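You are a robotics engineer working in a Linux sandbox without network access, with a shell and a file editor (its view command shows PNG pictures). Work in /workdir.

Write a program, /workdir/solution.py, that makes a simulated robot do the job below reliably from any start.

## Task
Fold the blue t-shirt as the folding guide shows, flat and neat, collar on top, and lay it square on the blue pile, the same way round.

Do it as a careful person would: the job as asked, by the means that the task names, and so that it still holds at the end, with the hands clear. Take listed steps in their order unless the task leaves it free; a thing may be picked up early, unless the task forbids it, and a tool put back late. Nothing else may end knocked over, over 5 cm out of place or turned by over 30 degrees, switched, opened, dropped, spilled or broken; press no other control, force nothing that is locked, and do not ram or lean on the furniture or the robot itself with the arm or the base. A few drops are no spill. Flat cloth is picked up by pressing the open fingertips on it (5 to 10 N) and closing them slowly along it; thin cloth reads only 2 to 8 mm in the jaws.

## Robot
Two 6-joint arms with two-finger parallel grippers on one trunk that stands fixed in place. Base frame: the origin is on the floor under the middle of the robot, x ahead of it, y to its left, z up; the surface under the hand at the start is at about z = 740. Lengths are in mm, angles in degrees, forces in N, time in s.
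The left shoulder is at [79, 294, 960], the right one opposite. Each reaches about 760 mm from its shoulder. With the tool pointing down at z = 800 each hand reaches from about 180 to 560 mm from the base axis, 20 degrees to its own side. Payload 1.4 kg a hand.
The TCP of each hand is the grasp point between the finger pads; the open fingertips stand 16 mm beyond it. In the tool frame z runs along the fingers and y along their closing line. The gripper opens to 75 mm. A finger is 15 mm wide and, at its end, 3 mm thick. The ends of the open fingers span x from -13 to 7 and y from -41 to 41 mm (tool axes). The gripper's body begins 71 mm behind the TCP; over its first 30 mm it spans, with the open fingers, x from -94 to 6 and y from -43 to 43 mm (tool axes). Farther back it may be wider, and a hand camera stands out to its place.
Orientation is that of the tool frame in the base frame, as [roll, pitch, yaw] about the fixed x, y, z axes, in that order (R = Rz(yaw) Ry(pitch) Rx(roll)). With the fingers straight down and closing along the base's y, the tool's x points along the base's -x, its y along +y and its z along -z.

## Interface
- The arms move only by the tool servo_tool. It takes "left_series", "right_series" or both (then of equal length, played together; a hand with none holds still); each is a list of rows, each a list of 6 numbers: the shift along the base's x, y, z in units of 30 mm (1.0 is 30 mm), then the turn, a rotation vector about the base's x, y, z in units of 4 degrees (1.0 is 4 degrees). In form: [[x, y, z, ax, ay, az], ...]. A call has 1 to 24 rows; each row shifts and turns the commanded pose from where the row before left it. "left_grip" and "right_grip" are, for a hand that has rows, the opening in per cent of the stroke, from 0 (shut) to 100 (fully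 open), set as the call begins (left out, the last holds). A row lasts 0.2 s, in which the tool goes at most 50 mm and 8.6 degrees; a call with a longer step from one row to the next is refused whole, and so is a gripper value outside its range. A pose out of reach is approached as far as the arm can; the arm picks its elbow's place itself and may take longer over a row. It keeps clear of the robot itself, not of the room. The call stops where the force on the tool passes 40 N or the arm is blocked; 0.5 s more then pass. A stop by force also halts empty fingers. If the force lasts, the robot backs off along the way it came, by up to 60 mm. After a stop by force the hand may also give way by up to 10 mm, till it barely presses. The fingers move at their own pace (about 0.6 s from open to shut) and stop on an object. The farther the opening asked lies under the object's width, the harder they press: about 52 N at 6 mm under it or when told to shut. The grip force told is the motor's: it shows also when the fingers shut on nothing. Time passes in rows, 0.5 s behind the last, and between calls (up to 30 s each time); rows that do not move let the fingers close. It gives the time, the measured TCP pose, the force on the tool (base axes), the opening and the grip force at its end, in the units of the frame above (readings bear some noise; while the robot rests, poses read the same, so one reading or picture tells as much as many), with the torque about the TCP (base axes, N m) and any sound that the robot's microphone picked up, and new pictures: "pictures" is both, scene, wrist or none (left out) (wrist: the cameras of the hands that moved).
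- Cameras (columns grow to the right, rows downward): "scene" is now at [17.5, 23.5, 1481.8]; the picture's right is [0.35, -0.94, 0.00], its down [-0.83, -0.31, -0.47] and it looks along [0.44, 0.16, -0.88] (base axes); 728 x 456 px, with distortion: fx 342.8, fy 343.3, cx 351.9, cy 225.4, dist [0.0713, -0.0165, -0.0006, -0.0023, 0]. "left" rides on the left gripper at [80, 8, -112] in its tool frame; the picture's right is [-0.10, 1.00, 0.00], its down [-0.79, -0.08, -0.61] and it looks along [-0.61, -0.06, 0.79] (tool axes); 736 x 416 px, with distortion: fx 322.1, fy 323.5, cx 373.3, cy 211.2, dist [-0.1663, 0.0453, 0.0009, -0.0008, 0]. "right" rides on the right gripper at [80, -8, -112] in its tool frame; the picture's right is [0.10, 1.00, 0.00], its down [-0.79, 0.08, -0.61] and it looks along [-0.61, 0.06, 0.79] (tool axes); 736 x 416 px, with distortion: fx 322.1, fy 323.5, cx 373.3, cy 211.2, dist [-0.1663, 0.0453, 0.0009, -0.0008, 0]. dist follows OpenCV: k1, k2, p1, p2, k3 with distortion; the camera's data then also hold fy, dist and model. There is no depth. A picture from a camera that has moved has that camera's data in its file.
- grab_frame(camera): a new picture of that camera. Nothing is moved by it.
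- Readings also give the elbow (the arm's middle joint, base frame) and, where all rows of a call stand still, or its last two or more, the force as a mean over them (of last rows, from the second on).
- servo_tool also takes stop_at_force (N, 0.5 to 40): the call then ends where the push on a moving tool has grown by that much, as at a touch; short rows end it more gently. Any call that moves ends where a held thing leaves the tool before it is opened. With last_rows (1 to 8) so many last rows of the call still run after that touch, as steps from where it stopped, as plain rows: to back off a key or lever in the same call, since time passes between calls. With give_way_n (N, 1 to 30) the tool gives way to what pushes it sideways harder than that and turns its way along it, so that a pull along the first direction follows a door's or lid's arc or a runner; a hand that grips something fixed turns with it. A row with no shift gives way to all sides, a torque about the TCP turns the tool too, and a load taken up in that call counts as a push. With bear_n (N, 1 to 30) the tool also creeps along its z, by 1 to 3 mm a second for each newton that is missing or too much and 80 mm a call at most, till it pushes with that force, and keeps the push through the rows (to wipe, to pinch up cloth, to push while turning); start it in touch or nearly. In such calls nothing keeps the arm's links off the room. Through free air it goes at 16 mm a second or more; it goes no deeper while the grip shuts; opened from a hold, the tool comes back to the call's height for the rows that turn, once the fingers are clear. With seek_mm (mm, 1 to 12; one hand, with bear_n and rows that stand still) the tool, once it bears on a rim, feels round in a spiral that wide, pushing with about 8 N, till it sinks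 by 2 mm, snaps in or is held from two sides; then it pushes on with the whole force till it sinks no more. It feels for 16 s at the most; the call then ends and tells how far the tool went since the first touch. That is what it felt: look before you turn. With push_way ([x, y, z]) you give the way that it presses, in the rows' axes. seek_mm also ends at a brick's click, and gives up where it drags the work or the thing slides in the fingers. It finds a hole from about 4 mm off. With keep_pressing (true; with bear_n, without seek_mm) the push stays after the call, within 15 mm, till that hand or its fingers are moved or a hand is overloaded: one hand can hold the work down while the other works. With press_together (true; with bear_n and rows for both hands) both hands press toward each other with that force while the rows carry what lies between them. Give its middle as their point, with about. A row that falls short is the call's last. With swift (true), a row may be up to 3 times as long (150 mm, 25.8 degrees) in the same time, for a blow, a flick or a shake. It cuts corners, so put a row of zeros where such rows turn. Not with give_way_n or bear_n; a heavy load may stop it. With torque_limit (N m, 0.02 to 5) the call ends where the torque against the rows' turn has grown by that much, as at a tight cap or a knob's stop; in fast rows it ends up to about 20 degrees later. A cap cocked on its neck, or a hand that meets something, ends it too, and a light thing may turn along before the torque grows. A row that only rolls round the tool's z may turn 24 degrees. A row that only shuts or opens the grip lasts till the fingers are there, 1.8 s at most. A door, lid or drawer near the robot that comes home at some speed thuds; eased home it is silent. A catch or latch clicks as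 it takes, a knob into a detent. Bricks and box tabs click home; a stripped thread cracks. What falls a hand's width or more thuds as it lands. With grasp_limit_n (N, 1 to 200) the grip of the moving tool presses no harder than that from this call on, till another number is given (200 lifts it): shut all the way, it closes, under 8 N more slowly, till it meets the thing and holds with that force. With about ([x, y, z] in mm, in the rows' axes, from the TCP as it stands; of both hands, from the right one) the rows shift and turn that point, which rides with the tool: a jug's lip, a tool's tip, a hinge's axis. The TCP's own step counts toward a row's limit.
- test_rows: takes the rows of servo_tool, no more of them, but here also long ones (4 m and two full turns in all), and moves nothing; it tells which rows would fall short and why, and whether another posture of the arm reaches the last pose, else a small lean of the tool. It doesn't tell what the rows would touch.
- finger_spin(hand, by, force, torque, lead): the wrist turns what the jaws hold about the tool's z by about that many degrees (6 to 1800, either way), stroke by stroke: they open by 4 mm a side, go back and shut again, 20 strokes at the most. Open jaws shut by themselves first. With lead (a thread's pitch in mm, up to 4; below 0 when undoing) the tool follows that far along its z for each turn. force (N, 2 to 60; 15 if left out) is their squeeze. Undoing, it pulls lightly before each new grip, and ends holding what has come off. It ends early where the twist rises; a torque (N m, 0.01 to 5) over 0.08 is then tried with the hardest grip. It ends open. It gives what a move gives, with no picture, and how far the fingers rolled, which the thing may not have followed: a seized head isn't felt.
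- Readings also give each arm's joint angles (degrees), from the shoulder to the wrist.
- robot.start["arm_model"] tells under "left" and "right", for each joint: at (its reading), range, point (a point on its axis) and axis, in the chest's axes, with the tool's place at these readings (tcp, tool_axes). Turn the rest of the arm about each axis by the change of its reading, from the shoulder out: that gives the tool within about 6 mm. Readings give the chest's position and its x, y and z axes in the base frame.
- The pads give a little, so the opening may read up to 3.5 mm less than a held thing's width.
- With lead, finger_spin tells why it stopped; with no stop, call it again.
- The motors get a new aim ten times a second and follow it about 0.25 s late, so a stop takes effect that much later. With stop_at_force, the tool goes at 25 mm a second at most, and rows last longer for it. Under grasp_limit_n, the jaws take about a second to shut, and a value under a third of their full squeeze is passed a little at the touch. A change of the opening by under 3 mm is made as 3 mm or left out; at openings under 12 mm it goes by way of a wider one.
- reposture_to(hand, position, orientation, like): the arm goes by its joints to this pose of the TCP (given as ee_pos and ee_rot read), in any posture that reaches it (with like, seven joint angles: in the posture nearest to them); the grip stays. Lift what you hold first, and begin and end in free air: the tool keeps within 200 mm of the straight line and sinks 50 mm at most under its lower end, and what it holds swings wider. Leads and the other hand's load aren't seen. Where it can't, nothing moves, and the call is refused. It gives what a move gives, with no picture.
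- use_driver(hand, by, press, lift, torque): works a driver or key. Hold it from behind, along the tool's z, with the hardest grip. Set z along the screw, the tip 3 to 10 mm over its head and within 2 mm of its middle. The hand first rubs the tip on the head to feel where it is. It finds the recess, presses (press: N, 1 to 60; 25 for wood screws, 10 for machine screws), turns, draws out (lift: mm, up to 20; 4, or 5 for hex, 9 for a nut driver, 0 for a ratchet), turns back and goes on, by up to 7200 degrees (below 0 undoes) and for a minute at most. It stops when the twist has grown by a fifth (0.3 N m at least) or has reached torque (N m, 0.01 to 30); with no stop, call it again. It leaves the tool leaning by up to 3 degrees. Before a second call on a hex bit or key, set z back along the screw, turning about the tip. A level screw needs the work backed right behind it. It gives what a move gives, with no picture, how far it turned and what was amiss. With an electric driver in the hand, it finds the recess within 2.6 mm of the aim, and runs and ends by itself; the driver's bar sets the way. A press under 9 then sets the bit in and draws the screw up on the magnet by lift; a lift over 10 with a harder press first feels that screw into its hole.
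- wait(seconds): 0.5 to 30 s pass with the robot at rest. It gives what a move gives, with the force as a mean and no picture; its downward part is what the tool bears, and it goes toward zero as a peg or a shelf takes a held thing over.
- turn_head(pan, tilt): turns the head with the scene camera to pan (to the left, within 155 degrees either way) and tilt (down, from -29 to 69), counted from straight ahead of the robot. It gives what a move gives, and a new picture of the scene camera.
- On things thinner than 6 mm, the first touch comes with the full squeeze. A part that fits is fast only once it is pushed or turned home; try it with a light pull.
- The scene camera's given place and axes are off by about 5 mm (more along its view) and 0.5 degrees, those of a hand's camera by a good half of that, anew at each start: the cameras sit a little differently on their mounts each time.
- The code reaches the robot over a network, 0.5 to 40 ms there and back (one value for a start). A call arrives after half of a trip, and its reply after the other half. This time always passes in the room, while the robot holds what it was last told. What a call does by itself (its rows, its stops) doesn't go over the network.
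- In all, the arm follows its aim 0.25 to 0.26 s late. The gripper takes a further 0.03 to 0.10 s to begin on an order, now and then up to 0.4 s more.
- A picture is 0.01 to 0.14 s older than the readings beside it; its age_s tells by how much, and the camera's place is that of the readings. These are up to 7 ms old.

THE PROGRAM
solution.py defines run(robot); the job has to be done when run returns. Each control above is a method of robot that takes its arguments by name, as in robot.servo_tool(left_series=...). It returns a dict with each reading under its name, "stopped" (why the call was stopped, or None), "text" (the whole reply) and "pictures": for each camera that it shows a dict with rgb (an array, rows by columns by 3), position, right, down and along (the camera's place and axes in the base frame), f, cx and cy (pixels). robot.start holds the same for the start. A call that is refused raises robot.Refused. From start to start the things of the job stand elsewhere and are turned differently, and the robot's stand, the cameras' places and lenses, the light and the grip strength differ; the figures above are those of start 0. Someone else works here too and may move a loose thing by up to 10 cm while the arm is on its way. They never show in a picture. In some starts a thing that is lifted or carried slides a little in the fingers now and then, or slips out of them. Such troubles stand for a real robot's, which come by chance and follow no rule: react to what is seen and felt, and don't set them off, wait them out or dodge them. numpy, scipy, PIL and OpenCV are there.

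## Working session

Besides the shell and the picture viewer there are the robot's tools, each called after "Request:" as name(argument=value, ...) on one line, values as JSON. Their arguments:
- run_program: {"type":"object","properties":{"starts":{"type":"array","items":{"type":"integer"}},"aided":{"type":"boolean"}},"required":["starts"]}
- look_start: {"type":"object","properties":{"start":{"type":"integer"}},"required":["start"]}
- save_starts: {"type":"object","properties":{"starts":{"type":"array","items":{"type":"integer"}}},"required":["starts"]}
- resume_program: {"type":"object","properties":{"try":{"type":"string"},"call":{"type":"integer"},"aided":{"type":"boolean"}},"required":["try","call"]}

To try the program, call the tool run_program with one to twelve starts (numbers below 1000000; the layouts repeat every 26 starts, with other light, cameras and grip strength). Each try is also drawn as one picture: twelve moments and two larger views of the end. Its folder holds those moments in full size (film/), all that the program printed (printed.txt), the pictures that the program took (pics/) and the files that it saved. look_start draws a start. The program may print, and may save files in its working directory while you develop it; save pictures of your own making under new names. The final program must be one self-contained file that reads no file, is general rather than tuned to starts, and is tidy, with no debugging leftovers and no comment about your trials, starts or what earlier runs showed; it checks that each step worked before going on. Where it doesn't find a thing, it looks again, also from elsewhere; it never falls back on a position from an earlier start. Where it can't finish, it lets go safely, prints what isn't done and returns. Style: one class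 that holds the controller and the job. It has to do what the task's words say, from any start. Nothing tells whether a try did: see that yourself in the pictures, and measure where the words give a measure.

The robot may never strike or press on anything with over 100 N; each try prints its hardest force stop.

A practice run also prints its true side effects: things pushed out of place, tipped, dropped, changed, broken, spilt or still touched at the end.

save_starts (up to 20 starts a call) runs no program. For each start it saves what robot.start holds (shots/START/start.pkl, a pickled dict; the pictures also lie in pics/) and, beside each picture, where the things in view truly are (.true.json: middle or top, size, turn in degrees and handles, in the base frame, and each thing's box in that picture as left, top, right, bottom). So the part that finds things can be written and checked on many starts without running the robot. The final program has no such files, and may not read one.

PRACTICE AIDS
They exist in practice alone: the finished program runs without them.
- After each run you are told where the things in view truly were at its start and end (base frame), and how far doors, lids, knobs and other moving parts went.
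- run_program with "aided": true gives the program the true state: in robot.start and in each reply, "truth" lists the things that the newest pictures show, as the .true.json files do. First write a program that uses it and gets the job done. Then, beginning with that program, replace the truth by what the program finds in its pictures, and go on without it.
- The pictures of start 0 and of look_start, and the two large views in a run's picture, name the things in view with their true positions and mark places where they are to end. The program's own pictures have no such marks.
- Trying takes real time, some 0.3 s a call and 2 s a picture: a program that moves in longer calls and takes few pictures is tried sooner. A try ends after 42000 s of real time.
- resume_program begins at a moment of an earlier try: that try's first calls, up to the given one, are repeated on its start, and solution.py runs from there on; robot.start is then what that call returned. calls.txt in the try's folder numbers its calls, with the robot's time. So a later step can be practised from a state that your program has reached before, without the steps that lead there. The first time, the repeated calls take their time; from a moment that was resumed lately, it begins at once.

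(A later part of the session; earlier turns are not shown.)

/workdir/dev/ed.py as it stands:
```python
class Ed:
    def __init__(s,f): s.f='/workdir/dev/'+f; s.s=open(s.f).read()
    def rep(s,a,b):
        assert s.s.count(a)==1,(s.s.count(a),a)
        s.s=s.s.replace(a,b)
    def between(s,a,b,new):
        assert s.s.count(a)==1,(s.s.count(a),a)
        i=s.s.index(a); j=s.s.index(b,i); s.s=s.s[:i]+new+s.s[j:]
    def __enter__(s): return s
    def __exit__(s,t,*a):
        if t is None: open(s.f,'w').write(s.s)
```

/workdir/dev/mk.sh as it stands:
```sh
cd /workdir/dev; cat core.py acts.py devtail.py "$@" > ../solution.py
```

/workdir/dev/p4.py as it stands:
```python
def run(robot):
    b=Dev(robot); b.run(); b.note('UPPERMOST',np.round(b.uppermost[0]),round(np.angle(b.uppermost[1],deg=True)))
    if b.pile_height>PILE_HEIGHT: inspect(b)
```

```bash
cd /workdir/dev; sed -n 250,470p acts.py; cat devtail.py
```

```text
        return {hand: [place(hand, side, *step) for step in way] for hand, side in SIDE.items()}

    def carry(self, half, way, speed=150):
        if not self.move(self.abreast(half, way), speed=speed):
            raise Failed('the hands were stopped while carrying the shirt')

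    def fold_hem(self):
        lift, drop = 200, 34
        for grip in ((28, 36, 2, 7), (30, 40, -2, 7), (32, 44, 7, 7), (38, 32, 0, 7)):
            self.make_room([385], 30, 7)
            held = self.take_end(*[self.on_shirt(side, 1j * max(self.halves[side][0].imag - 24, 54)) for side in (1, -1)], -1, grip, 0.9)
            if held:
                break
            self.see_shirt()
        else:
            raise Failed('the hem cannot be taken')
        (middle, half), heading = held, self.shirt[1]
        top = middle + (240 - middle.real) * heading
        self.carry(half, [(middle, heading, 70, 10), (top, heading, lift, 20)])
        self.look()
        cloth = into((top, heading), self.scene.grid[cv2.morphologyEx(self.scene.bare, cv2.MORPH_OPEN, disc(2)) > 0])
        origin = np.percentile(cloth.real[(abs(cloth.imag) < 130) & (cloth.real < 425)], 99.9) - 442
        fold, end = origin + 215, origin + HEM_END - grip[0]
        first, last = complex(-fold, lift), complex(end - fold, drop)
        spokes = [(first * (last / first) ** share, 20 - 40 * share) for share in np.arange(1, 9) / 8]
        self.carry(half, [(top + (fold + spoke.real) * heading, heading, spoke.imag, lean) for spoke, lean in spokes])
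        self.stay(HANDS, 1, opening=24)
        self.carry(half, [(top + (end + 20) * heading, heading, drop, -20)])
        self.park()
        self.see_packet(heading)
        if abs(self.packet.size - PACKET) > 55:
            raise Failed('the hem did not come to lie at the collar')

    # ---- turn over, on the pile ----

    def turn_round(self):
        """Turns the folded shirt on the table, under the left hand's spread fingertips, till its fold lies far."""
        goal = max(332, self.table_edge() + 90) + 125j, turn(172)
        for slack in (1, 1, 1.2, 1.5):
            middle, heading = self.packet.frame
            angle = (np.angle(goal[1] / heading, deg=True) + 120) % 360 - 120
            if abs(angle) < 14 * slack and abs(middle - goal[0]) < 28 * slack:
                return
            shift, arm = goal[0] - middle, middle - SHOULDER['left']
            shift += unit(shift) * min(14, 0.3 * abs(shift))
            pitch, back = [np.interp(abs(arm), [465, 500, 570], values) for values in ([0, 15, 32], [105, 55, 35])]
            angle = min(1.1 * angle + 3 * np.sign(angle), back + 108 + np.angle((arm + shift) / arm, deg=True))
            first = unit(arm) * turn(-min(angle / 2, back))

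            def poses(height, shares):
                return [pose(middle + shift * share, height, way, pitch * max(0, 1 - 2 * share) * way)
                        for share in shares for way in [first * turn(angle * share)]]

            above = self.swing('left', self.aim['left'], self.easy('left', middle, 80, first, pitch * first))
            if self.move({'left': above + poses(20, [0])}, opening=75) and self.touch(['left']):
                self.press({'left': poses(parts(*self.aim['left'])[1], np.arange(1, 13) / 12)}, 6)
            self.park(['left'])
            self.see_packet(goal[1])
        raise Failed('the folded shirt cannot be turned round')

    def plan_push(self, goal):
        """The right hand's poses for the one push on a side of the pile that brings it nearest to a goal, and where
        the pile gets to. Between the spread fingers it goes the way that it faces, so it is steered like a cart."""
        def beside(frame, gap, height):
            tip, outward = out_of(frame, contact + gap * normal), normal * frame[1]
            if normal == -1:
                return pose(tip, height, -outward, -38 * outward)
            arm = tip - SHOULDER['right']
            lean = np.interp(abs(arm) + 0.4 * height, [450, 600], [0, 34]) * unit(arm) - 12 * outward
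            return pose(tip, height + 0.65 * abs((lean / outward).imag), outward, lean)

        sides = [1j, -1, -1j] + [1] * (self.pile_height == PILE_HEIGHT)     # never over the laid shirt
        normals, bends, swerves, lengths, shares = np.meshgrid(
            sides, np.r_[np.linspace(-0.2, 0.2, 9), -0.5, -0.35, 0.35, 0.5], np.linspace(-0.27, 0.27, 7),
            np.arange(15, 400, 8), np.linspace(0, 1, 7), indexing='ij')
        headings = self.pile[1] * turn(lengths * shares * (bends + swerves * (1 - shares)))
        origins = self.pile[0] - normals * lengths / 6 * (headings.cumsum(-1) - (headings + self.pile[1]) / 2)
        misses = (abs(origins - goal[0]) + 80 * abs(headings - goal[1]) + 25 * abs(bends) + 15 * abs(swerves))[..., -1]
        pushes = [kind + (misses[kind].argmin(),) for kind in np.ndindex(misses.shape[:3])]
        for push in sorted(pushes, key=lambda push: misses[push]):
            normal, aside, frames = normals[push][0], 112 * bends[push][0], list(zip(origins[push], headings[push]))
            contact = normal * complex(abs(110 * normal.real + 88 * normal.imag), aside)
            path = ([beside(frames[0], 38, height) for height in (120, 8)] + [beside(frame, 0, 8) for frame in frames]
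                    + [beside(frames[-1], 28, height) for height in (10, 130)])
            nearest = min((position + rotation @ corner)[0] for position, rotation in path for corner in (CAMERA, WRIST))
            if nearest > 232 and self.solve('right', path) is not None:
                return path, frames[-1]
        raise Failed('the pile is out of reach')

    def pile_near(self, goal, slack):
        return abs(self.pile[0] - goal[0]) < slack and abs(np.angle(self.pile[1] / goal[1], deg=True)) < slack / 2

    def shift_pile(self, goal, arrived):
        """Pushes the pile along the table toward a goal till it has arrived, within a slack that grows."""
        for slack in np.linspace(22, 38, 6):
            if arrived(slack):
                return
            path, end = self.plan_push(goal)
            self.correct('right', -self.offset['right'])
            if self.move({'right': self.swing('right', self.aim['right'], path[0]) + path[1:2]}, opening=75) and self.touch(['right']):
                self.correct('right', [0, 0, parts(*self.measured('right'))[1] - 38 * abs(path[1][1][2, 1])])
                if self.move({'right': path[1:]}, speed=110):
                    self.pile = end
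            self.park(['right'])
            self.look()
        raise Failed('the pile cannot be pushed to its place')

    def take_fold(self):
        """Pinches the folded shirt at both ends of its fold and tries the grips with a small lift."""
        for grip in ((32, 44, 13, 6), (34, 46, 9, 6), (36, 48, 12, 6), (36, 46, 4, 6)):
            self.see_packet(self.packet.frame[1])
            frame, cloth = self.packet.frame, self.packet.cloth
            end = np.percentile(cloth.real, 1) - 2
            band = cloth.imag[abs(cloth.real - end - 20) < 4]
            held = self.take_end(*out_of(frame, end + 1j * np.array([band.min() + 22, band.max() - 22])), 1, grip, 3)
            if held:
                middle, half = held
                self.carry(half, [(middle, -frame[1], 30, 0)])
                if self.holds(HANDS, 2.5):
                    return middle, half + 6, cloth.real.max() - end
                self.carry(half, [(middle, -frame[1], 12, 0)])
                self.let_go(HANDS)
        raise Failed('the folded shirt cannot be taken')

    def laying(self, length, lead=0, end=-90):
        """The way on which the hanging shirt's collar is set on the pile's far end and the rest is laid down."""
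        lean = np.interp(self.pile[0].real, [295, 345], [5, 22])
        steps = ((145, length + 25, 0), (145, length - 25, 0), (85, length - 45, 0.2), (20, length - 100, 0.4),
                 (-42, 60, 0.8), (end, 24, 1))
        return [(out_of(self.pile, out + 5j), self.pile[1], PILE_HEIGHT + height, share * lean, lead * 1j ** (1 + share))
                for out, height, share in steps]

    def pile_in_reach(self, slack):
        """Whether both hands reach over the pile, and it leaves them room at the folded shirt."""
        try:
            self.abreast(82, self.laying(PACKET.real, end=-105))
        except Failed:
            return False
        return (abs(out_of(self.pile, 145 + 74j) - SHOULDER['left']) < 660 + 1.2 * slack
                and self.packet.frame[0].imag - out_of(self.pile, ring(FOLDED, FOLDED)).imag.max() > 200)

    def collar_miss(self):
        """By how much the collar's end of the shirt that is being laid lies beyond and to the left of its place."""
        edge = into(self.pile, self.view(self.robot.grab_frame(camera='scene')['pictures']['scene'], PILE_HEIGHT + 5).edge)
        collar = edge.real[(abs(edge.imag) < 60) & (abs(edge.real - 120) < 60)]
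        shoulders = edge.imag[(abs(edge.imag) < 170) & (abs(edge.real - 86) < 7)]
        beyond = np.median(collar) - 94 if len(collar) else 12
        return complex(beyond, (shoulders.max() + shoulders.min()) / 2 if len(shoulders) and np.ptp(shoulders) > 140 else 0)

    def lay_on_pile(self):
        """Lifts the shirt by its fold, so that it turns over, and lays it on the pile face up."""
        middle, half, length = self.take_fold()
        heading, lead = -self.packet.frame[1], 0
        self.carry(half, [(middle + out * heading, heading, height, 0)
                          for out, height in ((-20, 110), (-30, 180), (-30, PILE_HEIGHT + length + 25))])
        for allowed in (9, 12, np.inf):             # one grip may be deeper than the other, which skews the shirt
            way = self.laying(length, lead, -72)
            self.carry(half, way)
            miss = self.collar_miss()
            if abs(miss.imag) < allowed:
                break
            self.carry(half, way[-2::-1])
            lead -= 0.33 * miss.imag
        end = -72 - np.clip(1.2 * miss.real, 4, 24)
        self.carry(half, self.laying(length, lead, end)[-1:], 60)
        self.stay(HANDS, 1, opening=32)
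        self.move({hand: [self.shifted(hand, -10 * self.pile[1], 14)] for hand in HANDS}, speed=90)
        self.park()
        under, self.pile_height = self.pile, PILE_HEIGHT + 22
        seen = self.look()
        self.pile, self.uppermost = under, (into(under, self.pile[0]), self.pile[1] / under[1])
        if not seen or abs(self.uppermost[0] - PRINT_LEAD) > 25 or abs(np.angle(self.uppermost[1], deg=True)) > 12:
            raise Failed('the shirt did not come to lie square on the pile')

    def put_pile_back(self):
        if self.home:
            self.shift_pile(self.home, lambda slack: self.pile_near(self.home, slack))

    def work(self):
        self.park()
        self.state = self.robot.turn_head(pan=-8, tilt=62)
        self.see_shirt()
        self.draw_near()
        self.make_room([375 + 115j, 375 - 115j], 50, 0)
        self.fold_side(1)
        self.fold_side(-1)
        self.fold_hem()
        self.turn_round()
        self.home = self.pile
        x = np.clip(self.pile[0].real - 50, 320, 400)
        self.shift_pile((x - 200j, turn((x - 400) / 15)), self.pile_in_reach)
        self.lay_on_pile()
        self.put_pile_back()

    def give_up(self):
        """Sets down what the hands hold, takes them away and puts the pile back."""
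        for hand in HANDS:
            self.aim[hand] = self.measured(hand)
        held = [hand for hand in HANDS if self.state[hand + '_gripper_width'] < 20]
        if held:
            self.move({hand: [self.shifted(hand, rise=min(0, 110 - parts(*self.aim[hand])[1]))] for hand in held}, speed=100)
            self.stay(held, 1, opening=30)
        self.park()
        self.put_pile_back()

    def run(self):
        for step, undone in ((self.work, 'The job is not finished:'), (self.give_up, 'Tidying up is not finished:')):
            try:
                return step()
            except (Failed, self.robot.Refused) as trouble:
                print(undone, trouble)


import os, sys, time, pickle
ARM={'left': {'at': [30.26, 14.54, 0.0, 94.37, 71.42, 90.22, 29.86], 'range': [[-148.0, 173.0], [-88.0, 118.0], [0.0, 0.0], [2.0, 175.0], [-88.0, 88.0], [2.0, 178.0], [-118.0, 118.0]], 'point': [[60.0, 300.0, -40.9], [77.3, 289.9, 0.0], [77.3, 289.9, 0.0], [134.5, 256.5, 255.5], [351.5, 129.9, 232.9], [385.3, 110.2, 158.7], [351.0, 130.3, 123.6]], 'axis': [[0.0, 0.0, -1.0], [0.504, 0.8637, 0.0], [0.0, 0.0, 0.0], [0.504, 0.8637, 0.0], [0.504, 0.8637, 0.0], [0.8637, -0.504, -0.0057], [0.003, -0.0062, 1.0]], 'slides': [False, False, False, False, False, False, False], 'tcp': [306.6, 131.5, -7.2], 'tool_axes': [[-1.0, 0.0071, 0.003], [0.0071, 1.0, 0.0062], [-0.003, 0.0062, -1.0]]}, 'right': {'at': [16.27, 13.65, 0.0, 95.47, 70.62, 89.68, 15.95], 'range': [[-148.0, 173.0], [-88.0, 118.0], [0.0, 0.0], [2.0, 175.0], [-88.0, 88.0], [2.0, 178.0], [-118.0, 118.0]], 'point': [[60.0, -300.0, -40.9], [79.2, -294.4, 0.0], [79.2, -294.4, 0.0], [139.0, -276.9, 256.5], [380.1, -206.5, 233.0], [418.3, -195.4, 159.2], [380.5, -206.2, 123.7]], 'axis': [[0.0, 0.0, 1.0], [-0.2802, 0.9599, 0.0], [0.0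, 0.0, 0.0], [-0.2802, 0.9599, 0.0], [-0.2802, 0.9599, 0.0], [-0.9599, -0.2802, -0.0046], [0.0029, 0.0066, -1.0]], 'slides': [False, False, False, False, False, False, False], 'tcp': [336.9, -205.6, -7.4], 'tool_axes': [[-1.0, -0.0056, -0.0029], [-0.0057, 1.0, 0.0066], [0.0029, 0.0066, -1.0]]}}
class Dev(ShirtFolder):
    shots={'take_fold.carry':'wrist'}
    def __init__(s,robot):
        robot.start.setdefault('arm_model',ARM); robot.start.setdefault('chest position',[0,0,960])
        super().__init__(robot); s.T0=time.time(); s.f=open('log.txt','w'); s.n=0
        s.start=int(os.getcwd().split('start')[-1].split('_')[0]) if 'start' in os.getcwd() else -1; s.v=s.start//26; s.k=int(os.path.basename(os.getcwd())[:3]) if os.path.basename(os.getcwd())[:3].isdigit() else 0
        class P:
            Refused=robot.Refused
            def __getattr__(_,name):
                def call(**a):
                    r=getattr(robot,name)(**a); s.n+=1
                    if name=='grab_frame' and r.get('truth'):
                        T=r['truth']; t=[x for x in T if x['name']=='blue t-shirt']
                        s.note(s.n,'look',{k:v for k,v in (t[0] if t else {}).items() if k in('centre','top_z','corners','own_corners','neck')},'PILE',[(x['centre'][:2],x['yaw']) for x in T if x['name'].startswith('folded')])
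                    return r
                return call
        s.robot=P()
        for name in ('draw_near','fold_corner','fold_sleeve','fold_hem','turn_round','shift_pile','lay_on_pile'):
            def wrap(*a,name=name,f=getattr(s,name)):
                s.note('STAGE',name,'call',s.n,'real %.0f'%(time.time()-s.T0))
                pickle.dump({k:getattr(s,k) for k in ('offset','aim','shirt','packet','pile','home','pile_height','halves','uppermost')},open('state_%03d.pkl'%s.n,'wb'))
                return f(*a)
            setattr(s,name,wrap)
    def note(s,*a): print(*a,file=s.f,flush=True)
    def profile(s,side):
        r=s.rim(side); return [int(r.imag[abs(r.real-u)<3].max(initial=0)) for u in (10,50,100,150,200,250,300,350,400)]
    def fr(s,f): return '%d,%d %.0fdeg'%(f[0].real,f[0].imag,np.angle(f[1],deg=True)) if f else None
    def look(s,*a): r=super().look(*a); s.note('pile',s.fr(s.pile),r); return r
    def find_shirt(s):
        r=super().find_shirt(); s.note('shirt',s.fr(s.shirt),round(r,2),s.shirt and (s.profile(1),s.profile(-1))); return r
    def see_packet(s,h): super().see_packet(h); s.note('packet',s.fr(s.packet.frame),np.round(s.packet.size))
    def collar_miss(s): r=super().collar_miss(); s.note('pile',s.fr(s.pile),'MISS',np.round(r)); return r
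    def plan_push(s,g): r=super().plan_push(g); s.note('plan',s.fr(r[1]),'goal',s.fr(g)); return r
    def locate(s,h,*a):
        r=super().locate(h,*a); s.note('locate',h,r[0],round(r[1],2),'offset',s.offset[h].round(1)); return r
    def move(s,paths,**k):
        tag=sys._getframe(1).f_code.co_name
        if tag in('stay','press','carry'): tag=sys._getframe(2).f_code.co_name+'.'+tag
        if tag in s.shots: k['pictures']=s.shots[tag]
        ok=super().move(paths,**k); r=s.state
        for h in paths:
            p,R=s.measured(h)
            s.note(s.n,tag,h[0],'t',r['time_s'],p.round(1),'off',(p-paths[h][-1][0]).round(1),'F',r[h+'_ft_force'],'cop',s.cop(h),'w',r[h+'_gripper_width'],(r['stopped'] or '')[:110],r.get('sound') or '')
        for l in r['text'].split('\n'):
            if 'short' in l: s.note('   !',l)
        return ok
    def cop(s,h):
        p,R=s.measured(h); F=np.array(s.state[h+'_ft_force']); T=1000*np.array(s.state[h+'_wrist_torque'])-np.cross(16*R[:,2],F)
        return round(float((R.T@T)[0]/(R.T@F)[2])) if F[2]>4 else '-'
def inspect(b):
    Q=b.pile
    for back in (10,40,70):
        g=pose(out_of(Q,-back+0j),215,Q[1],(back-50)/2*Q[1])
        if b.solve('right',[g]) is not None: break
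    b.move({'right':b.swing('right',b.aim['right'],g)},opening=75,pictures='wrist')
def restore(b,f):
    d=pickle.load(open('/workdir/runs/'+f,'rb'))
    for k,v in d.items(): setattr(b,k,v)
    b.n=int(f[-7:-4])
```

```bash
cd /workdir/dev; sh mk.sh t1.py; time python fake.py 24 2>&1 | head -27 | cut -c1-220; cat fake.py | head -60
```

```text
0 414,-334 -20 > 423,-200 0 > OK > 414,-334 -20 > OK
1 438,-241 5 > 435,-194 0 > OK > 438,-241 5 > OK
2 481,-470 -1 > 423,-190 -1 > OK > 481,-470 -1 > OK
3 318,-203 5 > OK > OK
4 449,-331 25 > 399,-198 4 > OK > 449,-331 25 > OK
5 490,-410 22 > 409,-196 -1 > OK > 490,-410 22 > OK
6 490,-494 -3 > 392,-202 13 > OK > 490,-494 -3 > OK
7 377,-356 -14 > 372,-190 3 > OK > 377,-356 -14 > OK
8 400,-483 -29 > 363,-192 16 > 367,-207 16 > 363,-192 16 > 367,-207 16 > 404,-482 -27 > OK
9 330,-359 -9 > 324,-200 -1 > OK > 330,-359 -9 > OK
10 292,-367 -1 > 321,-202 -9 > OK > 292,-367 -1 > OK
11 410,-320 6 > 391,-194 -0 > OK > 410,-320 6 > OK
12 418,-345 -3 > 398,-195 5 > OK > 418,-345 -3 > OK
13 482,-486 7 > 402,-202 7 > OK > 482,-486 7 > OK
14 417,-363 14 > 365,-196 5 > OK > 417,-362 14 > OK
15 306,-451 -3 > 319,-196 -3 > OK > 306,-451 -3 > OK
16 330,-466 9 > 319,-195 -5 > OK > 330,-465 9 > OK
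17 330,-279 6 > 325,-200 -6 > OK > 330,-279 6 > OK
18 479,-363 2 > 406,-197 29 > 398,-184 29 > 408,-205 18 > 403,-191 18 > 473,-368 8 > OK
19 329,-523 -29 > 319,-203 4 > OK > 329,-523 -29 > OK
20 303,-322 13 > 307,-195 -6 > OK > 303,-322 13 > OK
21 416,-446 -8 > 373,-196 5 > OK > 416,-445 -8 > OK
22 465,-432 -35 > 446,-173 19 > 452,-211 -0 > OK > 467,-433 -11 > 470,-418 -11 > 467,-433 -11 > 470,-418 -11
23 374,-425 25 > 320,-201 2 > OK > 374,-425 25 > OK
24 338,-425 -8 > 329,-195 -8 > OK > 338,-425 -8 > OK
25 317,-274 5 > 317,-203 -6 > OK > 317,-274 5 > OK
(418-57j)
"""dry run of solution.py with still pictures, to catch slips of the pen"""
import sys,os,pickle,copy,numpy as np,glob
sys.path.insert(0,'/workdir/dev'); from vis import load
from scipy.spatial.transform import Rotation as Rot
st=int(sys.argv[1]); os.makedirs(f'/tmp/f_start{st}',exist_ok=True); os.chdir(f'/tmp/f_start{st}')
ns={}; exec(compile(open('/workdir/solution.py').read(),'solution.py','exec'),ns)
import kin
class R:
    class Refused(Exception): pass
    def __init__(s):
        s.start=pickle.load(open(f'/workdir/shots/{st%26}/start.pkl','rb')); s.r=copy.deepcopy(s.start); s.k=kin.K
        if len(sys.argv)>2: s.r['pictures']['scene']=load(sys.argv[2])
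    def servo_tool(s,**a):
        for h in ('left','right'):
            rows=a.get(h+'_series')
            if rows is None: continue
            assert 1<=len(rows)<=24
            p=np.array(s.r[h+'_ee_pos']); M=Rot.from_euler('xyz',s.r[h+'_ee_rot'],degrees=True); q=np.array(s.r[h+'_joint angles'])[kin.IDX]
            for i,w in enumerate(np.array(rows,float)):
                assert np.linalg.norm(w[:3])*30<=50.01 and np.linalg.norm(w[3:])*4<=8.601,w
                p=p+30*w[:3]; M=Rot.from_rotvec(4*w[3:],degrees=True)*M; q,e=s.k[h].ik(p,M.as_matrix(),q,0)
                if e>3: print('unreachable',h,p.round(),q.round(),round(e))
            s.r[h+'_ee_pos']=list(p.round(1)); s.r[h+'_ee_rot']=list(M.as_euler('xyz',degrees=True)); s.r[h+'_joint angles']=list(np.insert(q,2,0))
            s.r[h+'_ft_force']=[0,0,8.0 if p[2]<762 else 0.0]
            if h+'_grip' in a: s.r[h+'_gripper_width']=max(2.5,a[h+'_grip']*.75)
        s.r['time_s']+=.5+.2*len(rows if rows is not None else a['left_series']); return copy.deepcopy(s.r)
    def turn_head(s,**a): return copy.deepcopy(s.r)
    def grab_frame(s,**a): return dict(copy.deepcopy(s.r),truth=[dict(name='blue t-shirt',neck=[520,20,742])])
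    def wait(s,**a): return copy.deepcopy(s.r)
    def test_rows(s,**a): return {'text':'ok','stopped':None}
r=R(); ns['run'](r); print('time',r.r['time_s'])
real	0m11.224s
user	0m11.081s
sys	0m0.333s
```

```bash
cd /workdir/dev; for w in 130 200; do sed -i "s/+ [0-9]* \* abs(headings - goal\[1\])/+ $w * abs(headings - goal[1])/" acts.py; sh mk.sh t1.py; echo W $w; python fake.py 24 2>&1 | head -26 | cut -c1-220; done
```

```text
W 130
0 414,-334 -20 > 424,-208 -1 > OK > 414,-334 -20 > OK
1 438,-241 5 > 436,-202 -1 > OK > 438,-241 5 > OK
2 481,-470 -1 > 423,-190 -1 > OK > 481,-470 -1 > OK
3 318,-203 5 > OK > OK
4 449,-331 25 > 399,-198 4 > OK > 449,-331 25 > OK
5 490,-410 22 > 409,-196 -1 > OK > 490,-410 22 > OK
6 490,-494 -3 > 392,-202 13 > OK > 490,-494 -3 > OK
7 377,-356 -14 > 382,-181 -5 > OK > 377,-356 -14 > OK
8 400,-483 -29 > 363,-192 16 > 367,-231 -3 > OK > 376,-492 -16 > OK
9 330,-359 -9 > 324,-200 -1 > OK > 330,-359 -9 > OK
10 292,-367 -1 > 321,-202 -9 > OK > 292,-367 -1 > OK
11 410,-320 6 > 390,-186 -1 > OK > 410,-319 6 > OK
12 418,-345 -3 > 408,-194 -3 > OK > 418,-345 -3 > OK
13 482,-486 7 > 402,-202 7 > OK > 482,-486 7 > OK
14 417,-363 14 > 379,-201 -3 > OK > 417,-363 14 > OK
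15 306,-451 -3 > 319,-196 -3 > OK > 306,-451 -3 > OK
16 330,-466 9 > 319,-195 -5 > OK > 330,-465 9 > OK
17 330,-279 6 > 325,-200 -6 > OK > 330,-279 6 > OK
18 479,-363 2 > 447,-183 2 > OK > 479,-363 2 > OK
19 329,-523 -29 > 319,-203 4 > OK > 329,-523 -29 > OK
20 303,-322 13 > 307,-195 -6 > OK > 303,-322 13 > OK
21 416,-446 -8 > 373,-196 5 > OK > 416,-445 -8 > OK
22 465,-432 -35 > 488,-191 2 > 488,-206 1 > 488,-191 1 > 488,-206 1 > 462,-431 -34 > OK
23 374,-425 25 > 320,-201 2 > OK > 374,-425 25 > OK
24 338,-425 -8 > 329,-195 -8 > OK > 338,-425 -8 > OK
25 317,-274 5 > 317,-203 -6 > OK > 317,-274 5 > OK
W 200
0 414,-334 -20 > 426,-216 -2 > OK > 414,-334 -20 > OK
1 438,-241 5 > 436,-202 -1 > OK > 438,-241 5 > OK
2 481,-470 -1 > 423,-190 -1 > OK > 481,-470 -1 > OK
3 318,-203 5 > OK > OK
4 449,-331 25 > 399,-198 4 > OK > 449,-331 25 > OK
5 490,-410 22 > 412,-203 -0 > OK > 490,-410 22 > OK
6 490,-494 -3 > 429,-183 -3 > OK > 490,-494 -3 > OK
7 377,-356 -14 > 382,-181 -5 > OK > 377,-356 -14 > OK
8 400,-483 -29 > 406,-193 1 > OK > 400,-483 -29 > OK
9 330,-359 -9 > 324,-200 -1 > OK > 330,-359 -9 > OK
10 292,-367 -1 > 321,-202 -9 > OK > 292,-367 -1 > OK
11 410,-320 6 > 390,-186 -1 > OK > 410,-319 6 > OK
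12 418,-345 -3 > 408,-194 -3 > OK > 418,-345 -3 > OK
13 482,-486 7 > 402,-202 7 > OK > 482,-486 7 > OK
14 417,-363 14 > 379,-201 -3 > OK > 417,-363 14 > OK
15 306,-451 -3 > 319,-196 -3 > OK > 306,-451 -3 > OK
16 330,-466 9 > 319,-195 -5 > OK > 330,-465 9 > OK
17 330,-279 6 > 325,-200 -6 > OK > 330,-279 6 > OK
18 479,-363 2 > 447,-183 2 > OK > 479,-363 2 > OK
19 329,-523 -29 > 319,-203 4 > OK > 329,-523 -29 > OK
20 303,-322 13 > 307,-195 -6 > OK > 303,-322 13 > OK
21 416,-446 -8 > 373,-196 5 > OK > 416,-445 -8 > OK
22 465,-432 -35 > 491,-199 1 > 491,-184 0 > 491,-199 0 > 491,-214 0 > 465,-431 -33 > OK
23 374,-425 25 > 330,-202 -10 > OK > 374,-425 25 > OK
24 338,-425 -8 > 329,-195 -8 > OK > 338,-425 -8 > OK
25 317,-274 5 > 317,-203 -6 > OK > 317,-274 5 > OK
```

```bash
cd /workdir/dev; python - <<'E'
from ed import Ed
with Ed('acts.py') as e:
    e.rep("(abs(origins - goal[0]) + 200 * abs(headings - goal[1]) + 25","(np.hypot(abs(origins - goal[0]), 150 * abs(headings - goal[1])) + 25")
E
for w in 120 160; do sed -i "s/, [0-9]* \* abs(headings - goal\[1\])/, $w * abs(headings - goal[1])/" acts.py; sh mk.sh t1.py; echo W $w; python fake.py 24 2>&1 | head -26 | cut -c1-220; done
```

```text
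W 120
0 414,-334 -20 > 412,-192 9 > OK > 414,-334 -20 > OK
1 438,-241 5 > 433,-194 5 > OK > 438,-241 5 > OK
2 481,-470 -1 > 423,-190 -1 > OK > 481,-470 -1 > OK
3 318,-203 5 > OK > OK
4 449,-331 25 > 399,-198 4 > OK > 449,-331 25 > OK
5 490,-410 22 > 409,-196 -1 > OK > 490,-410 22 > OK
6 490,-494 -3 > 397,-208 12 > OK > 490,-494 -3 > OK
7 377,-356 -14 > 372,-190 3 > OK > 377,-356 -14 > OK
8 400,-483 -29 > 369,-199 15 > 364,-176 7 > OK > 393,-487 -25 > OK
9 330,-359 -9 > 324,-200 -1 > OK > 330,-359 -9 > OK
10 292,-367 -1 > 321,-202 -9 > OK > 292,-367 -1 > OK
11 410,-320 6 > 384,-195 6 > OK > 410,-320 6 > OK
12 418,-345 -3 > 398,-195 5 > OK > 418,-345 -3 > OK
13 482,-486 7 > 402,-202 7 > OK > 482,-486 7 > OK
14 417,-363 14 > 379,-201 -3 > OK > 417,-363 14 > OK
15 306,-451 -3 > 319,-196 -3 > OK > 306,-451 -3 > OK
16 330,-466 9 > 319,-195 -5 > OK > 330,-465 9 > OK
17 330,-279 6 > 327,-200 -2 > OK > 330,-279 6 > OK
18 479,-363 2 > 433,-186 11 > OK > 479,-363 2 > OK
19 329,-523 -29 > 319,-203 4 > OK > 329,-523 -29 > OK
20 303,-322 13 > 307,-195 -6 > OK > 303,-322 13 > OK
21 416,-446 -8 > 373,-196 5 > OK > 416,-445 -8 > OK
22 465,-432 -35 > 451,-180 18 > 456,-194 18 > OK > 457,-433 -32 > OK
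23 374,-425 25 > 330,-202 -10 > OK > 374,-425 25 > OK
24 338,-425 -8 > 329,-195 -8 > OK > 338,-425 -8 > OK
25 317,-274 5 > 317,-203 -6 > OK > 317,-274 5 > OK
W 160
0 414,-334 -20 > 415,-200 7 > OK > 414,-334 -20 > OK
1 438,-241 5 > 433,-194 5 > OK > 438,-241 5 > OK
2 481,-470 -1 > 423,-190 -1 > OK > 481,-470 -1 > OK
3 318,-203 5 > OK > OK
4 449,-331 25 > 399,-198 4 > OK > 449,-331 25 > OK
5 490,-410 22 > 409,-196 -1 > OK > 490,-410 22 > OK
6 490,-494 -3 > 429,-183 -3 > OK > 490,-494 -3 > OK
7 377,-356 -14 > 372,-190 3 > OK > 377,-356 -14 > OK
8 400,-483 -29 > 398,-178 2 > OK > 400,-483 -29 > OK
9 330,-359 -9 > 324,-200 -1 > OK > 330,-359 -9 > OK
10 292,-367 -1 > 314,-201 -9 > OK > 292,-367 -1 > OK
11 410,-320 6 > 391,-194 -0 > OK > 410,-320 6 > OK
12 418,-345 -3 > 398,-195 5 > OK > 418,-345 -3 > OK
13 482,-486 7 > 402,-202 7 > OK > 482,-486 7 > OK
14 417,-363 14 > 379,-201 -3 > OK > 417,-363 14 > OK
15 306,-451 -3 > 319,-196 -3 > OK > 306,-451 -3 > OK
16 330,-466 9 > 319,-195 -5 > OK > 330,-465 9 > OK
17 330,-279 6 > 325,-200 -6 > OK > 330,-279 6 > OK
18 479,-363 2 > 433,-186 11 > OK > 479,-363 2 > OK
19 329,-523 -29 > 319,-203 4 > OK > 329,-523 -29 > OK
20 303,-322 13 > 307,-195 -6 > OK > 303,-322 13 > OK
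21 416,-446 -8 > 373,-196 5 > OK > 416,-445 -8 > OK
22 465,-432 -35 > 457,-187 16 > OK > 465,-432 -35 > OK
23 374,-425 25 > 330,-202 -10 > OK > 374,-425 25 > OK
24 338,-425 -8 > 329,-195 -8 > OK > 338,-425 -8 > OK
25 317,-274 5 > 317,-203 -6 > OK > 317,-274 5 > OK
```

```bash
cd /workdir/dev; grep -n "np.hypot(abs(origins" acts.py; sh mk.sh p4.py; python -m pyflakes ../solution.py 2>/dev/null | head; python fake.py 24 2>&1 | tail -3; cat rep.py
```

```text
327:        misses = (np.hypot(abs(origins - goal[0]), 160 * abs(headings - goal[1])) + 25 * abs(bends) + 15 * abs(swerves))[..., -1]
The job is not finished: the hem's corner cannot be folded in
time 85.60000000000004
"""rep.py out rundirs: strip, packet, spun packet, laid, end (top views) and the last wrist picture"""
import sys,os,glob,re; sys.path.insert(0,'/workdir/dev')
from vis import *
def looks(d):
    fs=[f for f in sorted(glob.glob(d+'/pics/*_scene.png')) if not glob.glob(f[:-9]+'[lr]*.png') and '000_' not in f]
    calls=[l.split()[-1] for l in open(d+'/calls.txt') if l.split()[-1] in('grab_frame','turn_head')]
    calls=calls[len(calls)-len(fs):]
    fs=[f for f,c in zip(fs,calls) if c=='grab_frame']
    out=[]; st=None; fs=fs[-sum(l.startswith('pile ') for l in open(d+'/log.txt')):]
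    for l in open(d+'/log.txt'):
        w=l.split()
        if w[0]=='STAGE': st=w[1]
        elif w[0]=='pile': out.append(dict(stage=st,f=fs[len(out)] if len(out)<len(fs) else None,pile=w[1:3]))
        elif w[0] in('shirt','packet') and out: out[-1][w[0]]=w[1:4]
    return out
def fr(w): x,y=map(float,w[0].split(',')); return complex(x,y),np.exp(1j*np.radians(float(w[1][:-3])))
def crop(f,frame,z,L,W,s,mid=0):
    c=load(f); g=np.arange(L/2,-L/2,-s)[:,None]+1j*np.arange(W/2,-W/2,-s); P=frame[0]+frame[1]*(g+mid)
    uv=project(c,np.stack([P.real,P.imag,np.full(P.shape,z)],-1)).astype(np.float32)
    t=cv2.remap(c['rgb'],uv[...,0],uv[...,1],cv2.INTER_CUBIC).astype(float)
    return np.ascontiguousarray((255*((t*150/np.median(t[t.shape[0]//3:-t.shape[0]//3,t.shape[1]//3:-t.shape[1]//3,2])).clip(0,255)/255)**0.9).astype(np.uint8))
def box(t,L,W,s):
    h,w=t.shape[:2]; cv2.rectangle(t,(int(w/2-W/2/s),int(h/2-L/2/s)),(int(w/2+W/2/s),int(h/2+L/2/s)),(255,0,0),1); return t
if __name__=='__main__':
    rows=[]; H=300
    for d in sys.argv[2:]:
        L=looks(d); r=[]
        def last(f):
            x=[l for l in L if f(l)]; return x[-1] if x else None
        l=last(lambda l:'shirt' in l); r.append(crop(l['f'],fr(l['shirt']),743,510,306,1.7,220) if l else np.zeros((H,180,3),np.uint8))
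        for st in('fold_hem','lay_on_pile'):
            l=last(lambda l:'packet' in l and l['stage']==st); r.append(box(crop(l['f'],fr(l['packet']),750,300,250,1),220,180,1) if l else np.zeros((H,250,3),np.uint8))
        l=last(lambda l:'packet' not in l and l['stage']=='lay_on_pile')
        r.append(box(crop(l['f'],fr(L[L.index(l)-1]['pile']),815,300,250,1),225,185,1) if l else np.zeros((H,250,3),np.uint8))
        f=sorted(glob.glob(d+'/pics/*_[lr]*.png'))[-1]; t=np.array(Image.open(f).convert('RGB').rotate(180))[116:,168:568].astype(float)
        r.append((255*(t/255*1.3)**0.75).clip(0,255).astype(np.uint8))
        r=np.ascontiguousarray(np.hstack([x[:H] for x in r])); cv2.putText(r,d.split('runs/')[-1],(2,14),0,0.5,(255,0,0),2); rows.append(r)
    Image.fromarray(np.vstack(rows)).save(sys.argv[1])
```

Request:
run_program(starts=[734,750,737,738,739,742,745,753,736,746,747,733], aided=true)

```text
start 734: the program ran to its end; ended at 192 s after 129 calls; force stops 0; side effects: none; picture: runs/063_start734/film.png
truly, at the start (base frame, mm): blue t-shirt middle [492.0, -24.0, 742.0], its own corners (two of the hem, then the upper outer ends) [[278.0, -213.0, 742.0], [245.0, 119.0, 742.0], [582.0, 238.0, 743.0], [631.0, -264.0, 743.0]], the middle of its top edge [694.0, -4.0, 742.0], 100% lying open; folded blue t-shirt middle [490.0, -494.0, 792.0], turned -93.0 degrees; folded blue t-shirt middle [493.0, -503.0, 771.0], turned -92.0 degrees; folded blue t-shirt middle [499.0, -499.0, 750.0], turned -94.0 degrees
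truly, at the end (base frame, mm): blue t-shirt middle [449.0, -490.0, 818.0], its own corners (two of the hem, then the upper outer ends) [[554.0, -480.0, 807.0], [488.0, -539.0, 806.0], [500.0, -447.0, 824.0], [488.0, -552.0, 803.0]], the middle of its top edge [567.0, -518.0, 804.0], 27% lying open; folded blue t-shirt middle [472.0, -489.0, 792.0], turned -100.0 degrees; folded blue t-shirt middle [474.0, -503.0, 771.0], turned -99.0 degrees; folded blue t-shirt middle [475.0, -503.0, 750.0], turned -100.0 degrees

start 750: the program ran to its end; ended at 202 s after 135 calls; force stops 0; side effects: none; picture: runs/063_start750/film.png
truly, at the start (base frame, mm): blue t-shirt middle [492.0, -5.0, 742.0], its own corners (two of the hem, then the upper outer ends) [[291.0, -208.0, 742.0], [235.0, 120.0, 742.0], [562.0, 263.0, 743.0], [647.0, -234.0, 743.0]], the middle of its top edge [691.0, 30.0, 742.0], 100% lying open; folded blue t-shirt middle [465.0, -432.0, 792.0], turned -125.0 degrees; folded blue t-shirt middle [462.0, -436.0, 771.0], turned -124.0 degrees; folded blue t-shirt middle [470.0, -435.0, 750.0], turned -127.0 degrees
truly, at the end (base frame, mm): blue t-shirt middle [448.0, -407.0, 821.0], its own corners (two of the hem, then the upper outer ends) [[508.0, -446.0, 808.0], [489.0, -490.0, 806.0], [493.0, -421.0, 822.0], [436.0, -472.0, 829.0]], the middle of its top edge [531.0, -496.0, 804.0], 26% lying open; folded blue t-shirt middle [470.0, -428.0, 792.0], turned -133.0 degrees; folded blue t-shirt middle [468.0, -430.0, 771.0], turned -132.0 degrees; folded blue t-shirt middle [475.0, -438.0, 750.0], turned -133.0 degrees

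start 737: the program ran to its end; ended at 221 s after 150 calls; force stops 1, the hardest at 40 N; side effects: none; picture: runs/063_start737/film.png
truly, at the start (base frame, mm): blue t-shirt middle [496.0, -63.0, 742.0], its own corners (two of the hem, then the upper outer ends) [[271.0, -238.0, 742.0], [258.0, 94.0, 742.0], [600.0, 194.0, 743.0], [620.0, -311.0, 743.0]], the middle of its top edge [698.0, -55.0, 742.0], 100% lying open; folded blue t-shirt middle [330.0, -359.0, 792.0], turned -99.0 degrees; folded blue t-shirt middle [332.0, -368.0, 771.0], turned -98.0 degrees; folded blue t-shirt middle [338.0, -365.0, 750.0], turned -100.0 degrees
truly, at the end (base frame, mm): blue t-shirt middle [323.0, -369.0, 821.0], its own corners (two of the hem, then the upper outer ends) [[428.0, -362.0, 807.0], [386.0, -402.0, 808.0], [366.0, -348.0, 826.0], [356.0, -425.0, 817.0]], the middle of its top edge [434.0, -404.0, 804.0], 26% lying open; folded blue t-shirt middle [338.0, -375.0, 792.0], turned -98.0 degrees; folded blue t-shirt middle [341.0, -378.0, 771.0], turned -97.0 degrees; folded blue t-shirt middle [345.0, -379.0, 750.0], turned -96.0 degrees

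start 738: the program ran to its end; ended at 250 s after 161 calls; force stops 1, the hardest at 43 N; side effects: none; picture: runs/063_start738/film.png
truly, at the start (base frame, mm): blue t-shirt middle [424.0, 65.0, 742.0], its own corners (two of the hem, then the upper outer ends) [[218.0, -132.0, 742.0], [172.0, 198.0, 742.0], [503.0, 331.0, 743.0], [571.0, -169.0, 743.0]], the middle of its top edge [625.0, 93.0, 742.0], 100% lying open; folded blue t-shirt middle [292.0, -367.0, 792.0], turned -91.0 degrees; folded blue t-shirt middle [296.0, -374.0, 771.0], turned -89.0 degrees; folded blue t-shirt middle [301.0, -370.0, 750.0], turned -92.0 degrees
truly, at the end (base frame, mm): blue t-shirt middle [268.0, -394.0, 819.0], its own corners (two of the hem, then the upper outer ends) [[368.0, -383.0, 826.0], [310.0, -430.0, 811.0], [334.0, -347.0, 822.0], [295.0, -455.0, 818.0]], the middle of its top edge [387.0, -404.0, 816.0], 24% lying open; folded blue t-shirt middle [296.0, -380.0, 792.0], turned -93.0 degrees; folded blue t-shirt middle [297.0, -380.0, 771.0], turned -93.0 degrees; folded blue t-shirt middle [300.0, -376.0, 750.0], turned -94.0 degrees

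start 739: the program ran to its end; ended at 201 s after 133 calls; force stops 0; side effects: none; picture: runs/063_start739/film.png
truly, at the start (base frame, mm): blue t-shirt middle [480.0, 39.0, 742.0], its own corners (two of the hem, then the upper outer ends) [[244.0, -123.0, 742.0], [252.0, 210.0, 742.0], [600.0, 289.0, 743.0], [589.0, -216.0, 743.0]], the middle of its top edge [682.0, 34.0, 742.0], 100% lying open; folded blue t-shirt middle [410.0, -320.0, 792.0], turned -84.0 degrees; folded blue t-shirt middle [416.0, -321.0, 771.0], turned -83.0 degrees; folded blue t-shirt middle [421.0, -316.0, 750.0], turned -85.0 degrees
truly, at the end (base frame, mm): blue t-shirt middle [389.0, -302.0, 818.0], its own corners (two of the hem, then the upper outer ends) [[486.0, -273.0, 818.0], [447.0, -356.0, 806.0], [421.0, -248.0, 821.0], [458.0, -328.0, 804.0]], the middle of its top edge [507.0, -300.0, 804.0], 28% lying open; folded blue t-shirt middle [402.0, -307.0, 792.0], turned -86.0 degrees; folded blue t-shirt middle [409.0, -308.0, 771.0], turned -85.0 degrees; folded blue t-shirt middle [412.0, -308.0, 750.0], turned -84.0 degrees

start 742: the program ran to its end; ended at 244 s after 156 calls; force stops 1, the hardest at 47 N; side effects: none; picture: runs/063_start742/film.png
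truly, at the start (base frame, mm): blue t-shirt middle [412.0, 140.0, 742.0], its own corners (two of the hem, then the upper outer ends) [[175.0, -19.0, 742.0], [186.0, 314.0, 742.0], [535.0, 388.0, 743.0], [519.0, -116.0, 743.0]], the middle of its top edge [615.0, 134.0, 742.0], 100% lying open; folded blue t-shirt middle [417.0, -363.0, 792.0], turned -76.0 degrees; folded blue t-shirt middle [424.0, -363.0, 771.0], turned -75.0 degrees; folded blue t-shirt middle [428.0, -356.0, 750.0], turned -78.0 degrees; folding guide middle [754.0, 229.0, 873.0], turned -78.0 degrees
truly, at the end (base frame, mm): blue t-shirt middle [369.0, -365.0, 816.0], its own corners (two of the hem, then the upper outer ends) [[440.0, -318.0, 804.0], [436.0, -436.0, 807.0], [417.0, -308.0, 821.0], [412.0, -402.0, 807.0]], the middle of its top edge [499.0, -343.0, 804.0], 29% lying open; folded blue t-shirt middle [394.0, -381.0, 792.0], turned -82.0 degrees; folded blue t-shirt middle [400.0, -378.0, 771.0], turned -81.0 degrees; folded blue t-shirt middle [403.0, -374.0, 750.0], turned -80.0 degrees

start 745: the program ran to its end; ended at 234 s after 156 calls; force stops 0; side effects: none; picture: runs/063_start745/film.png
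truly, at the start (base frame, mm): blue t-shirt middle [426.0, 153.0, 742.0], its own corners (two of the hem, then the upper outer ends) [[191.0, -8.0, 742.0], [199.0, 325.0, 742.0], [547.0, 402.0, 743.0], [535.0, -102.0, 743.0]], the middle of its top edge [629.0, 148.0, 742.0], 100% lying open; folded blue t-shirt middle [330.0, -279.0, 792.0], turned -84.0 degrees; folded blue t-shirt middle [336.0, -280.0, 771.0], turned -83.0 degrees; folded blue t-shirt middle [341.0, -276.0, 750.0], turned -86.0 degrees
truly, at the end (base frame, mm): blue t-shirt middle [312.0, -289.0, 818.0], its own corners (two of the hem, then the upper outer ends) [[426.0, -259.0, 807.0], [365.0, -350.0, 810.0], [344.0, -252.0, 821.0], [370.0, -305.0, 812.0]], the middle of its top edge [424.0, -320.0, 804.0], 29% lying open; folded blue t-shirt middle [323.0, -287.0, 792.0], turned -90.0 degrees; folded blue t-shirt middle [330.0, -292.0, 771.0], turned -89.0 degrees; folded blue t-shirt middle [335.0, -289.0, 750.0], turned -89.0 degrees

start 753: the program ran to its end; ended at 225 s after 156 calls; force stops 0; side effects: none; picture: runs/063_start753/film.png
truly, at the start (base frame, mm): blue t-shirt middle [440.0, 33.0, 742.0], its own corners (two of the hem, then the upper outer ends) [[222.0, -151.0, 742.0], [196.0, 181.0, 742.0], [535.0, 294.0, 743.0], [574.0, -210.0, 743.0]], the middle of its top edge [642.0, 49.0, 742.0], 100% lying open; folded blue t-shirt middle [317.0, -274.0, 792.0], turned -85.0 degrees; folded blue t-shirt middle [324.0, -278.0, 771.0], turned -84.0 degrees; folded blue t-shirt middle [328.0, -273.0, 750.0], turned -87.0 degrees
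truly, at the end (base frame, mm): blue t-shirt middle [311.0, -252.0, 819.0], its own corners (two of the hem, then the upper outer ends) [[400.0, -224.0, 806.0], [354.0, -278.0, 812.0], [339.0, -201.0, 828.0], [357.0, -294.0, 803.0]], the middle of its top edge [439.0, -248.0, 795.0], 27% lying open; folded blue t-shirt middle [319.0, -259.0, 792.0], turned -81.0 degrees; folded blue t-shirt middle [328.0, -259.0, 771.0], turned -83.0 degrees; folded blue t-shirt middle [333.0, -258.0, 750.0], turned -84.0 degrees

start 736: the program ran to its end; ended at 249 s after 165 calls; force stops 0; side effects: none; picture: runs/063_start736/film.png
truly, at the start (base frame, mm): blue t-shirt middle [425.0, 12.0, 742.0], its own corners (two of the hem, then the upper outer ends) [[172.0, -121.0, 742.0], [219.0, 209.0, 742.0], [573.0, 245.0, 743.0], [503.0, -254.0, 743.0]], the middle of its top edge [625.0, -17.0, 742.0], 100% lying open; folded blue t-shirt middle [400.0, -483.0, 792.0], turned -119.0 degrees; folded blue t-shirt middle [398.0, -487.0, 771.0], turned -118.0 degrees; folded blue t-shirt middle [405.0, -483.0, 750.0], turned -120.0 degrees; folding guide middle [799.0, -89.0, 873.0], turned -91.0 degrees
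truly, at the end (base frame, mm): blue t-shirt middle [370.0, -456.0, 819.0], its own corners (two of the hem, then the upper outer ends) [[454.0, -494.0, 808.0], [408.0, -518.0, 807.0], [441.0, -429.0, 825.0], [370.0, -507.0, 819.0]], the middle of its top edge [466.0, -531.0, 804.0], 27% lying open; folded blue t-shirt middle [393.0, -470.0, 792.0], turned -127.0 degrees; folded blue t-shirt middle [391.0, -473.0, 771.0], turned -126.0 degrees; folded blue t-shirt middle [395.0, -473.0, 750.0], turned -125.0 degrees

start 746: the program ran to its end; ended at 221 s after 143 calls; force stops 0; side effects: none; picture: runs/063_start746/film.png
truly, at the start (base frame, mm): blue t-shirt middle [498.0, 87.0, 742.0], its own corners (two of the hem, then the upper outer ends) [[283.0, -102.0, 742.0], [250.0, 229.0, 742.0], [587.0, 349.0, 743.0], [637.0, -153.0, 743.0]], the middle of its top edge [699.0, 107.0, 742.0], 100% lying open; folded blue t-shirt middle [479.0, -363.0, 792.0], turned -88.0 degrees; folded blue t-shirt middle [486.0, -364.0, 771.0], turned -87.0 degrees; folded blue t-shirt middle [491.0, -358.0, 750.0], turned -89.0 degrees
truly, at the end (base frame, mm): blue t-shirt middle [441.0, -358.0, 818.0], its own corners (two of the hem, then the upper outer ends) [[512.0, -329.0, 804.0], [508.0, -363.0, 807.0], [477.0, -288.0, 825.0], [472.0, -404.0, 813.0]], the middle of its top edge [571.0, -346.0, 804.0], 27% lying open; folded blue t-shirt middle [477.0, -353.0, 792.0], turned -88.0 degrees; folded blue t-shirt middle [483.0, -354.0, 771.0], turned -86.0 degrees; folded blue t-shirt middle [489.0, -352.0, 750.0], turned -86.0 degrees

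start 747: the program ran to its end; ended at 314 s after 212 calls; force stops 0; side effects: family pile was pushed out of place; family pile is still touched; family tee is still touched; picture: runs/063_start747/film.png
truly, at the start (base frame, mm): blue t-shirt middle [444.0, -82.0, 742.0], its own corners (two of the hem, then the upper outer ends) [[209.0, -244.0, 742.0], [215.0, 89.0, 742.0], [563.0, 168.0, 743.0], [553.0, -337.0, 743.0]], the middle of its top edge [646.0, -86.0, 742.0], 100% lying open; folded blue t-shirt middle [329.0, -523.0, 792.0], turned -119.0 degrees; folded blue t-shirt middle [327.0, -528.0, 771.0], turned -118.0 degrees; folded blue t-shirt middle [334.0, -524.0, 750.0], turned -121.0 degrees
truly, at the end (base frame, mm): blue t-shirt middle [245.0, -319.0, 816.0], its own corners (two of the hem, then the upper outer ends) [[210.0, -246.0, 807.0], [299.0, -238.0, 806.0], [189.0, -276.0, 818.0], [309.0, -269.0, 822.0]], the middle of its top edge [267.0, -194.0, 804.0], 28% lying open; folded blue t-shirt middle [249.0, -297.0, 792.0], turned -3.0 degrees; folded blue t-shirt middle [234.0, -320.0, 771.0], turned -10.0 degrees; folded blue t-shirt middle [235.0, -316.0, 750.0], turned -9.0 degrees
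The job is not finished: the shirt did not come to lie square on the pile
Tidying up is not finished: the pile cannot be pushed to its place

start 733: the program ran to its end; ended at 205 s after 137 calls; force stops 0; side effects: none; picture: runs/063_start733/film.png
truly, at the start (base frame, mm): blue t-shirt middle [442.0, -58.0, 742.0], its own corners (two of the hem, then the upper outer ends) [[219.0, -236.0, 742.0], [202.0, 96.0, 742.0], [543.0, 199.0, 743.0], [567.0, -301.0, 756.0]], the middle of its top edge [644.0, -48.0, 742.0], 100% lying open; folded blue t-shirt middle [490.0, -410.0, 792.0], turned -68.0 degrees; folded blue t-shirt middle [496.0, -417.0, 771.0], turned -67.0 degrees; folded blue t-shirt middle [499.0, -407.0, 750.0], turned -70.0 degrees
truly, at the end (base frame, mm): blue t-shirt middle [471.0, -405.0, 819.0], its own corners (two of the hem, then the upper outer ends) [[544.0, -350.0, 807.0], [542.0, -424.0, 807.0], [488.0, -340.0, 827.0], [525.0, -443.0, 818.0]], the middle of its top edge [588.0, -360.0, 804.0], 28% lying open; folded blue t-shirt middle [487.0, -396.0, 792.0], turned -70.0 degrees; folded blue t-shirt middle [494.0, -401.0, 771.0], turned -69.0 degrees; folded blue t-shirt middle [497.0, -399.0, 750.0], turned -69.0 degrees
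```

```bash
cd /workdir; R=runs/063_start; python dev/rep.py /tmp/a.png ${R}734 ${R}750 ${R}737 ${R}738; python dev/rep.py /tmp/b.png ${R}739 ${R}742 ${R}745 ${R}753; python dev/rep.py /tmp/c.png ${R}736 ${R}746 ${R}747 ${R}733; for d in runs/063*; do echo $d $(grep -E "MISS|UPPERMOST" $d/log.txt | sed 's/pile //'); done
```

```text
runs/063_start733 419,-191 2deg MISS (19-2j) UPPERMOST (25-7j) 3
runs/063_start734 450,-195 -3deg MISS (20+0j) UPPERMOST (19-11j) -6
runs/063_start736 422,-201 -3deg MISS (19-1j) UPPERMOST (14-6j) 1
runs/063_start737 322,-202 5deg MISS (18+2j) UPPERMOST (22-7j) -3
runs/063_start738 316,-189 -5deg MISS (15-8j) UPPERMOST (10-21j) -1
runs/063_start739 388,-181 2deg MISS (14+12j) 388,-181 2deg MISS (14+10j) UPPERMOST (24-2j) -6
runs/063_start742 364,-194 -3deg MISS (17+16j) 364,-194 -3deg MISS (16+10j) UPPERMOST (20+10j) 0
runs/063_start745 328,-199 -2deg MISS (20-5j) UPPERMOST (15-21j) -10
runs/063_start746 441,-203 6deg MISS (4+5j) UPPERMOST (21-13j) 4
runs/063_start747 316,-185 -3deg MISS (23-8j) UPPERMOST (13-34j) -12
runs/063_start750 487,-200 8deg MISS (25+4j) UPPERMOST (13-13j) 0
runs/063_start753 313,-180 4deg MISS (15+6j) UPPERMOST (37+0j) -5
```

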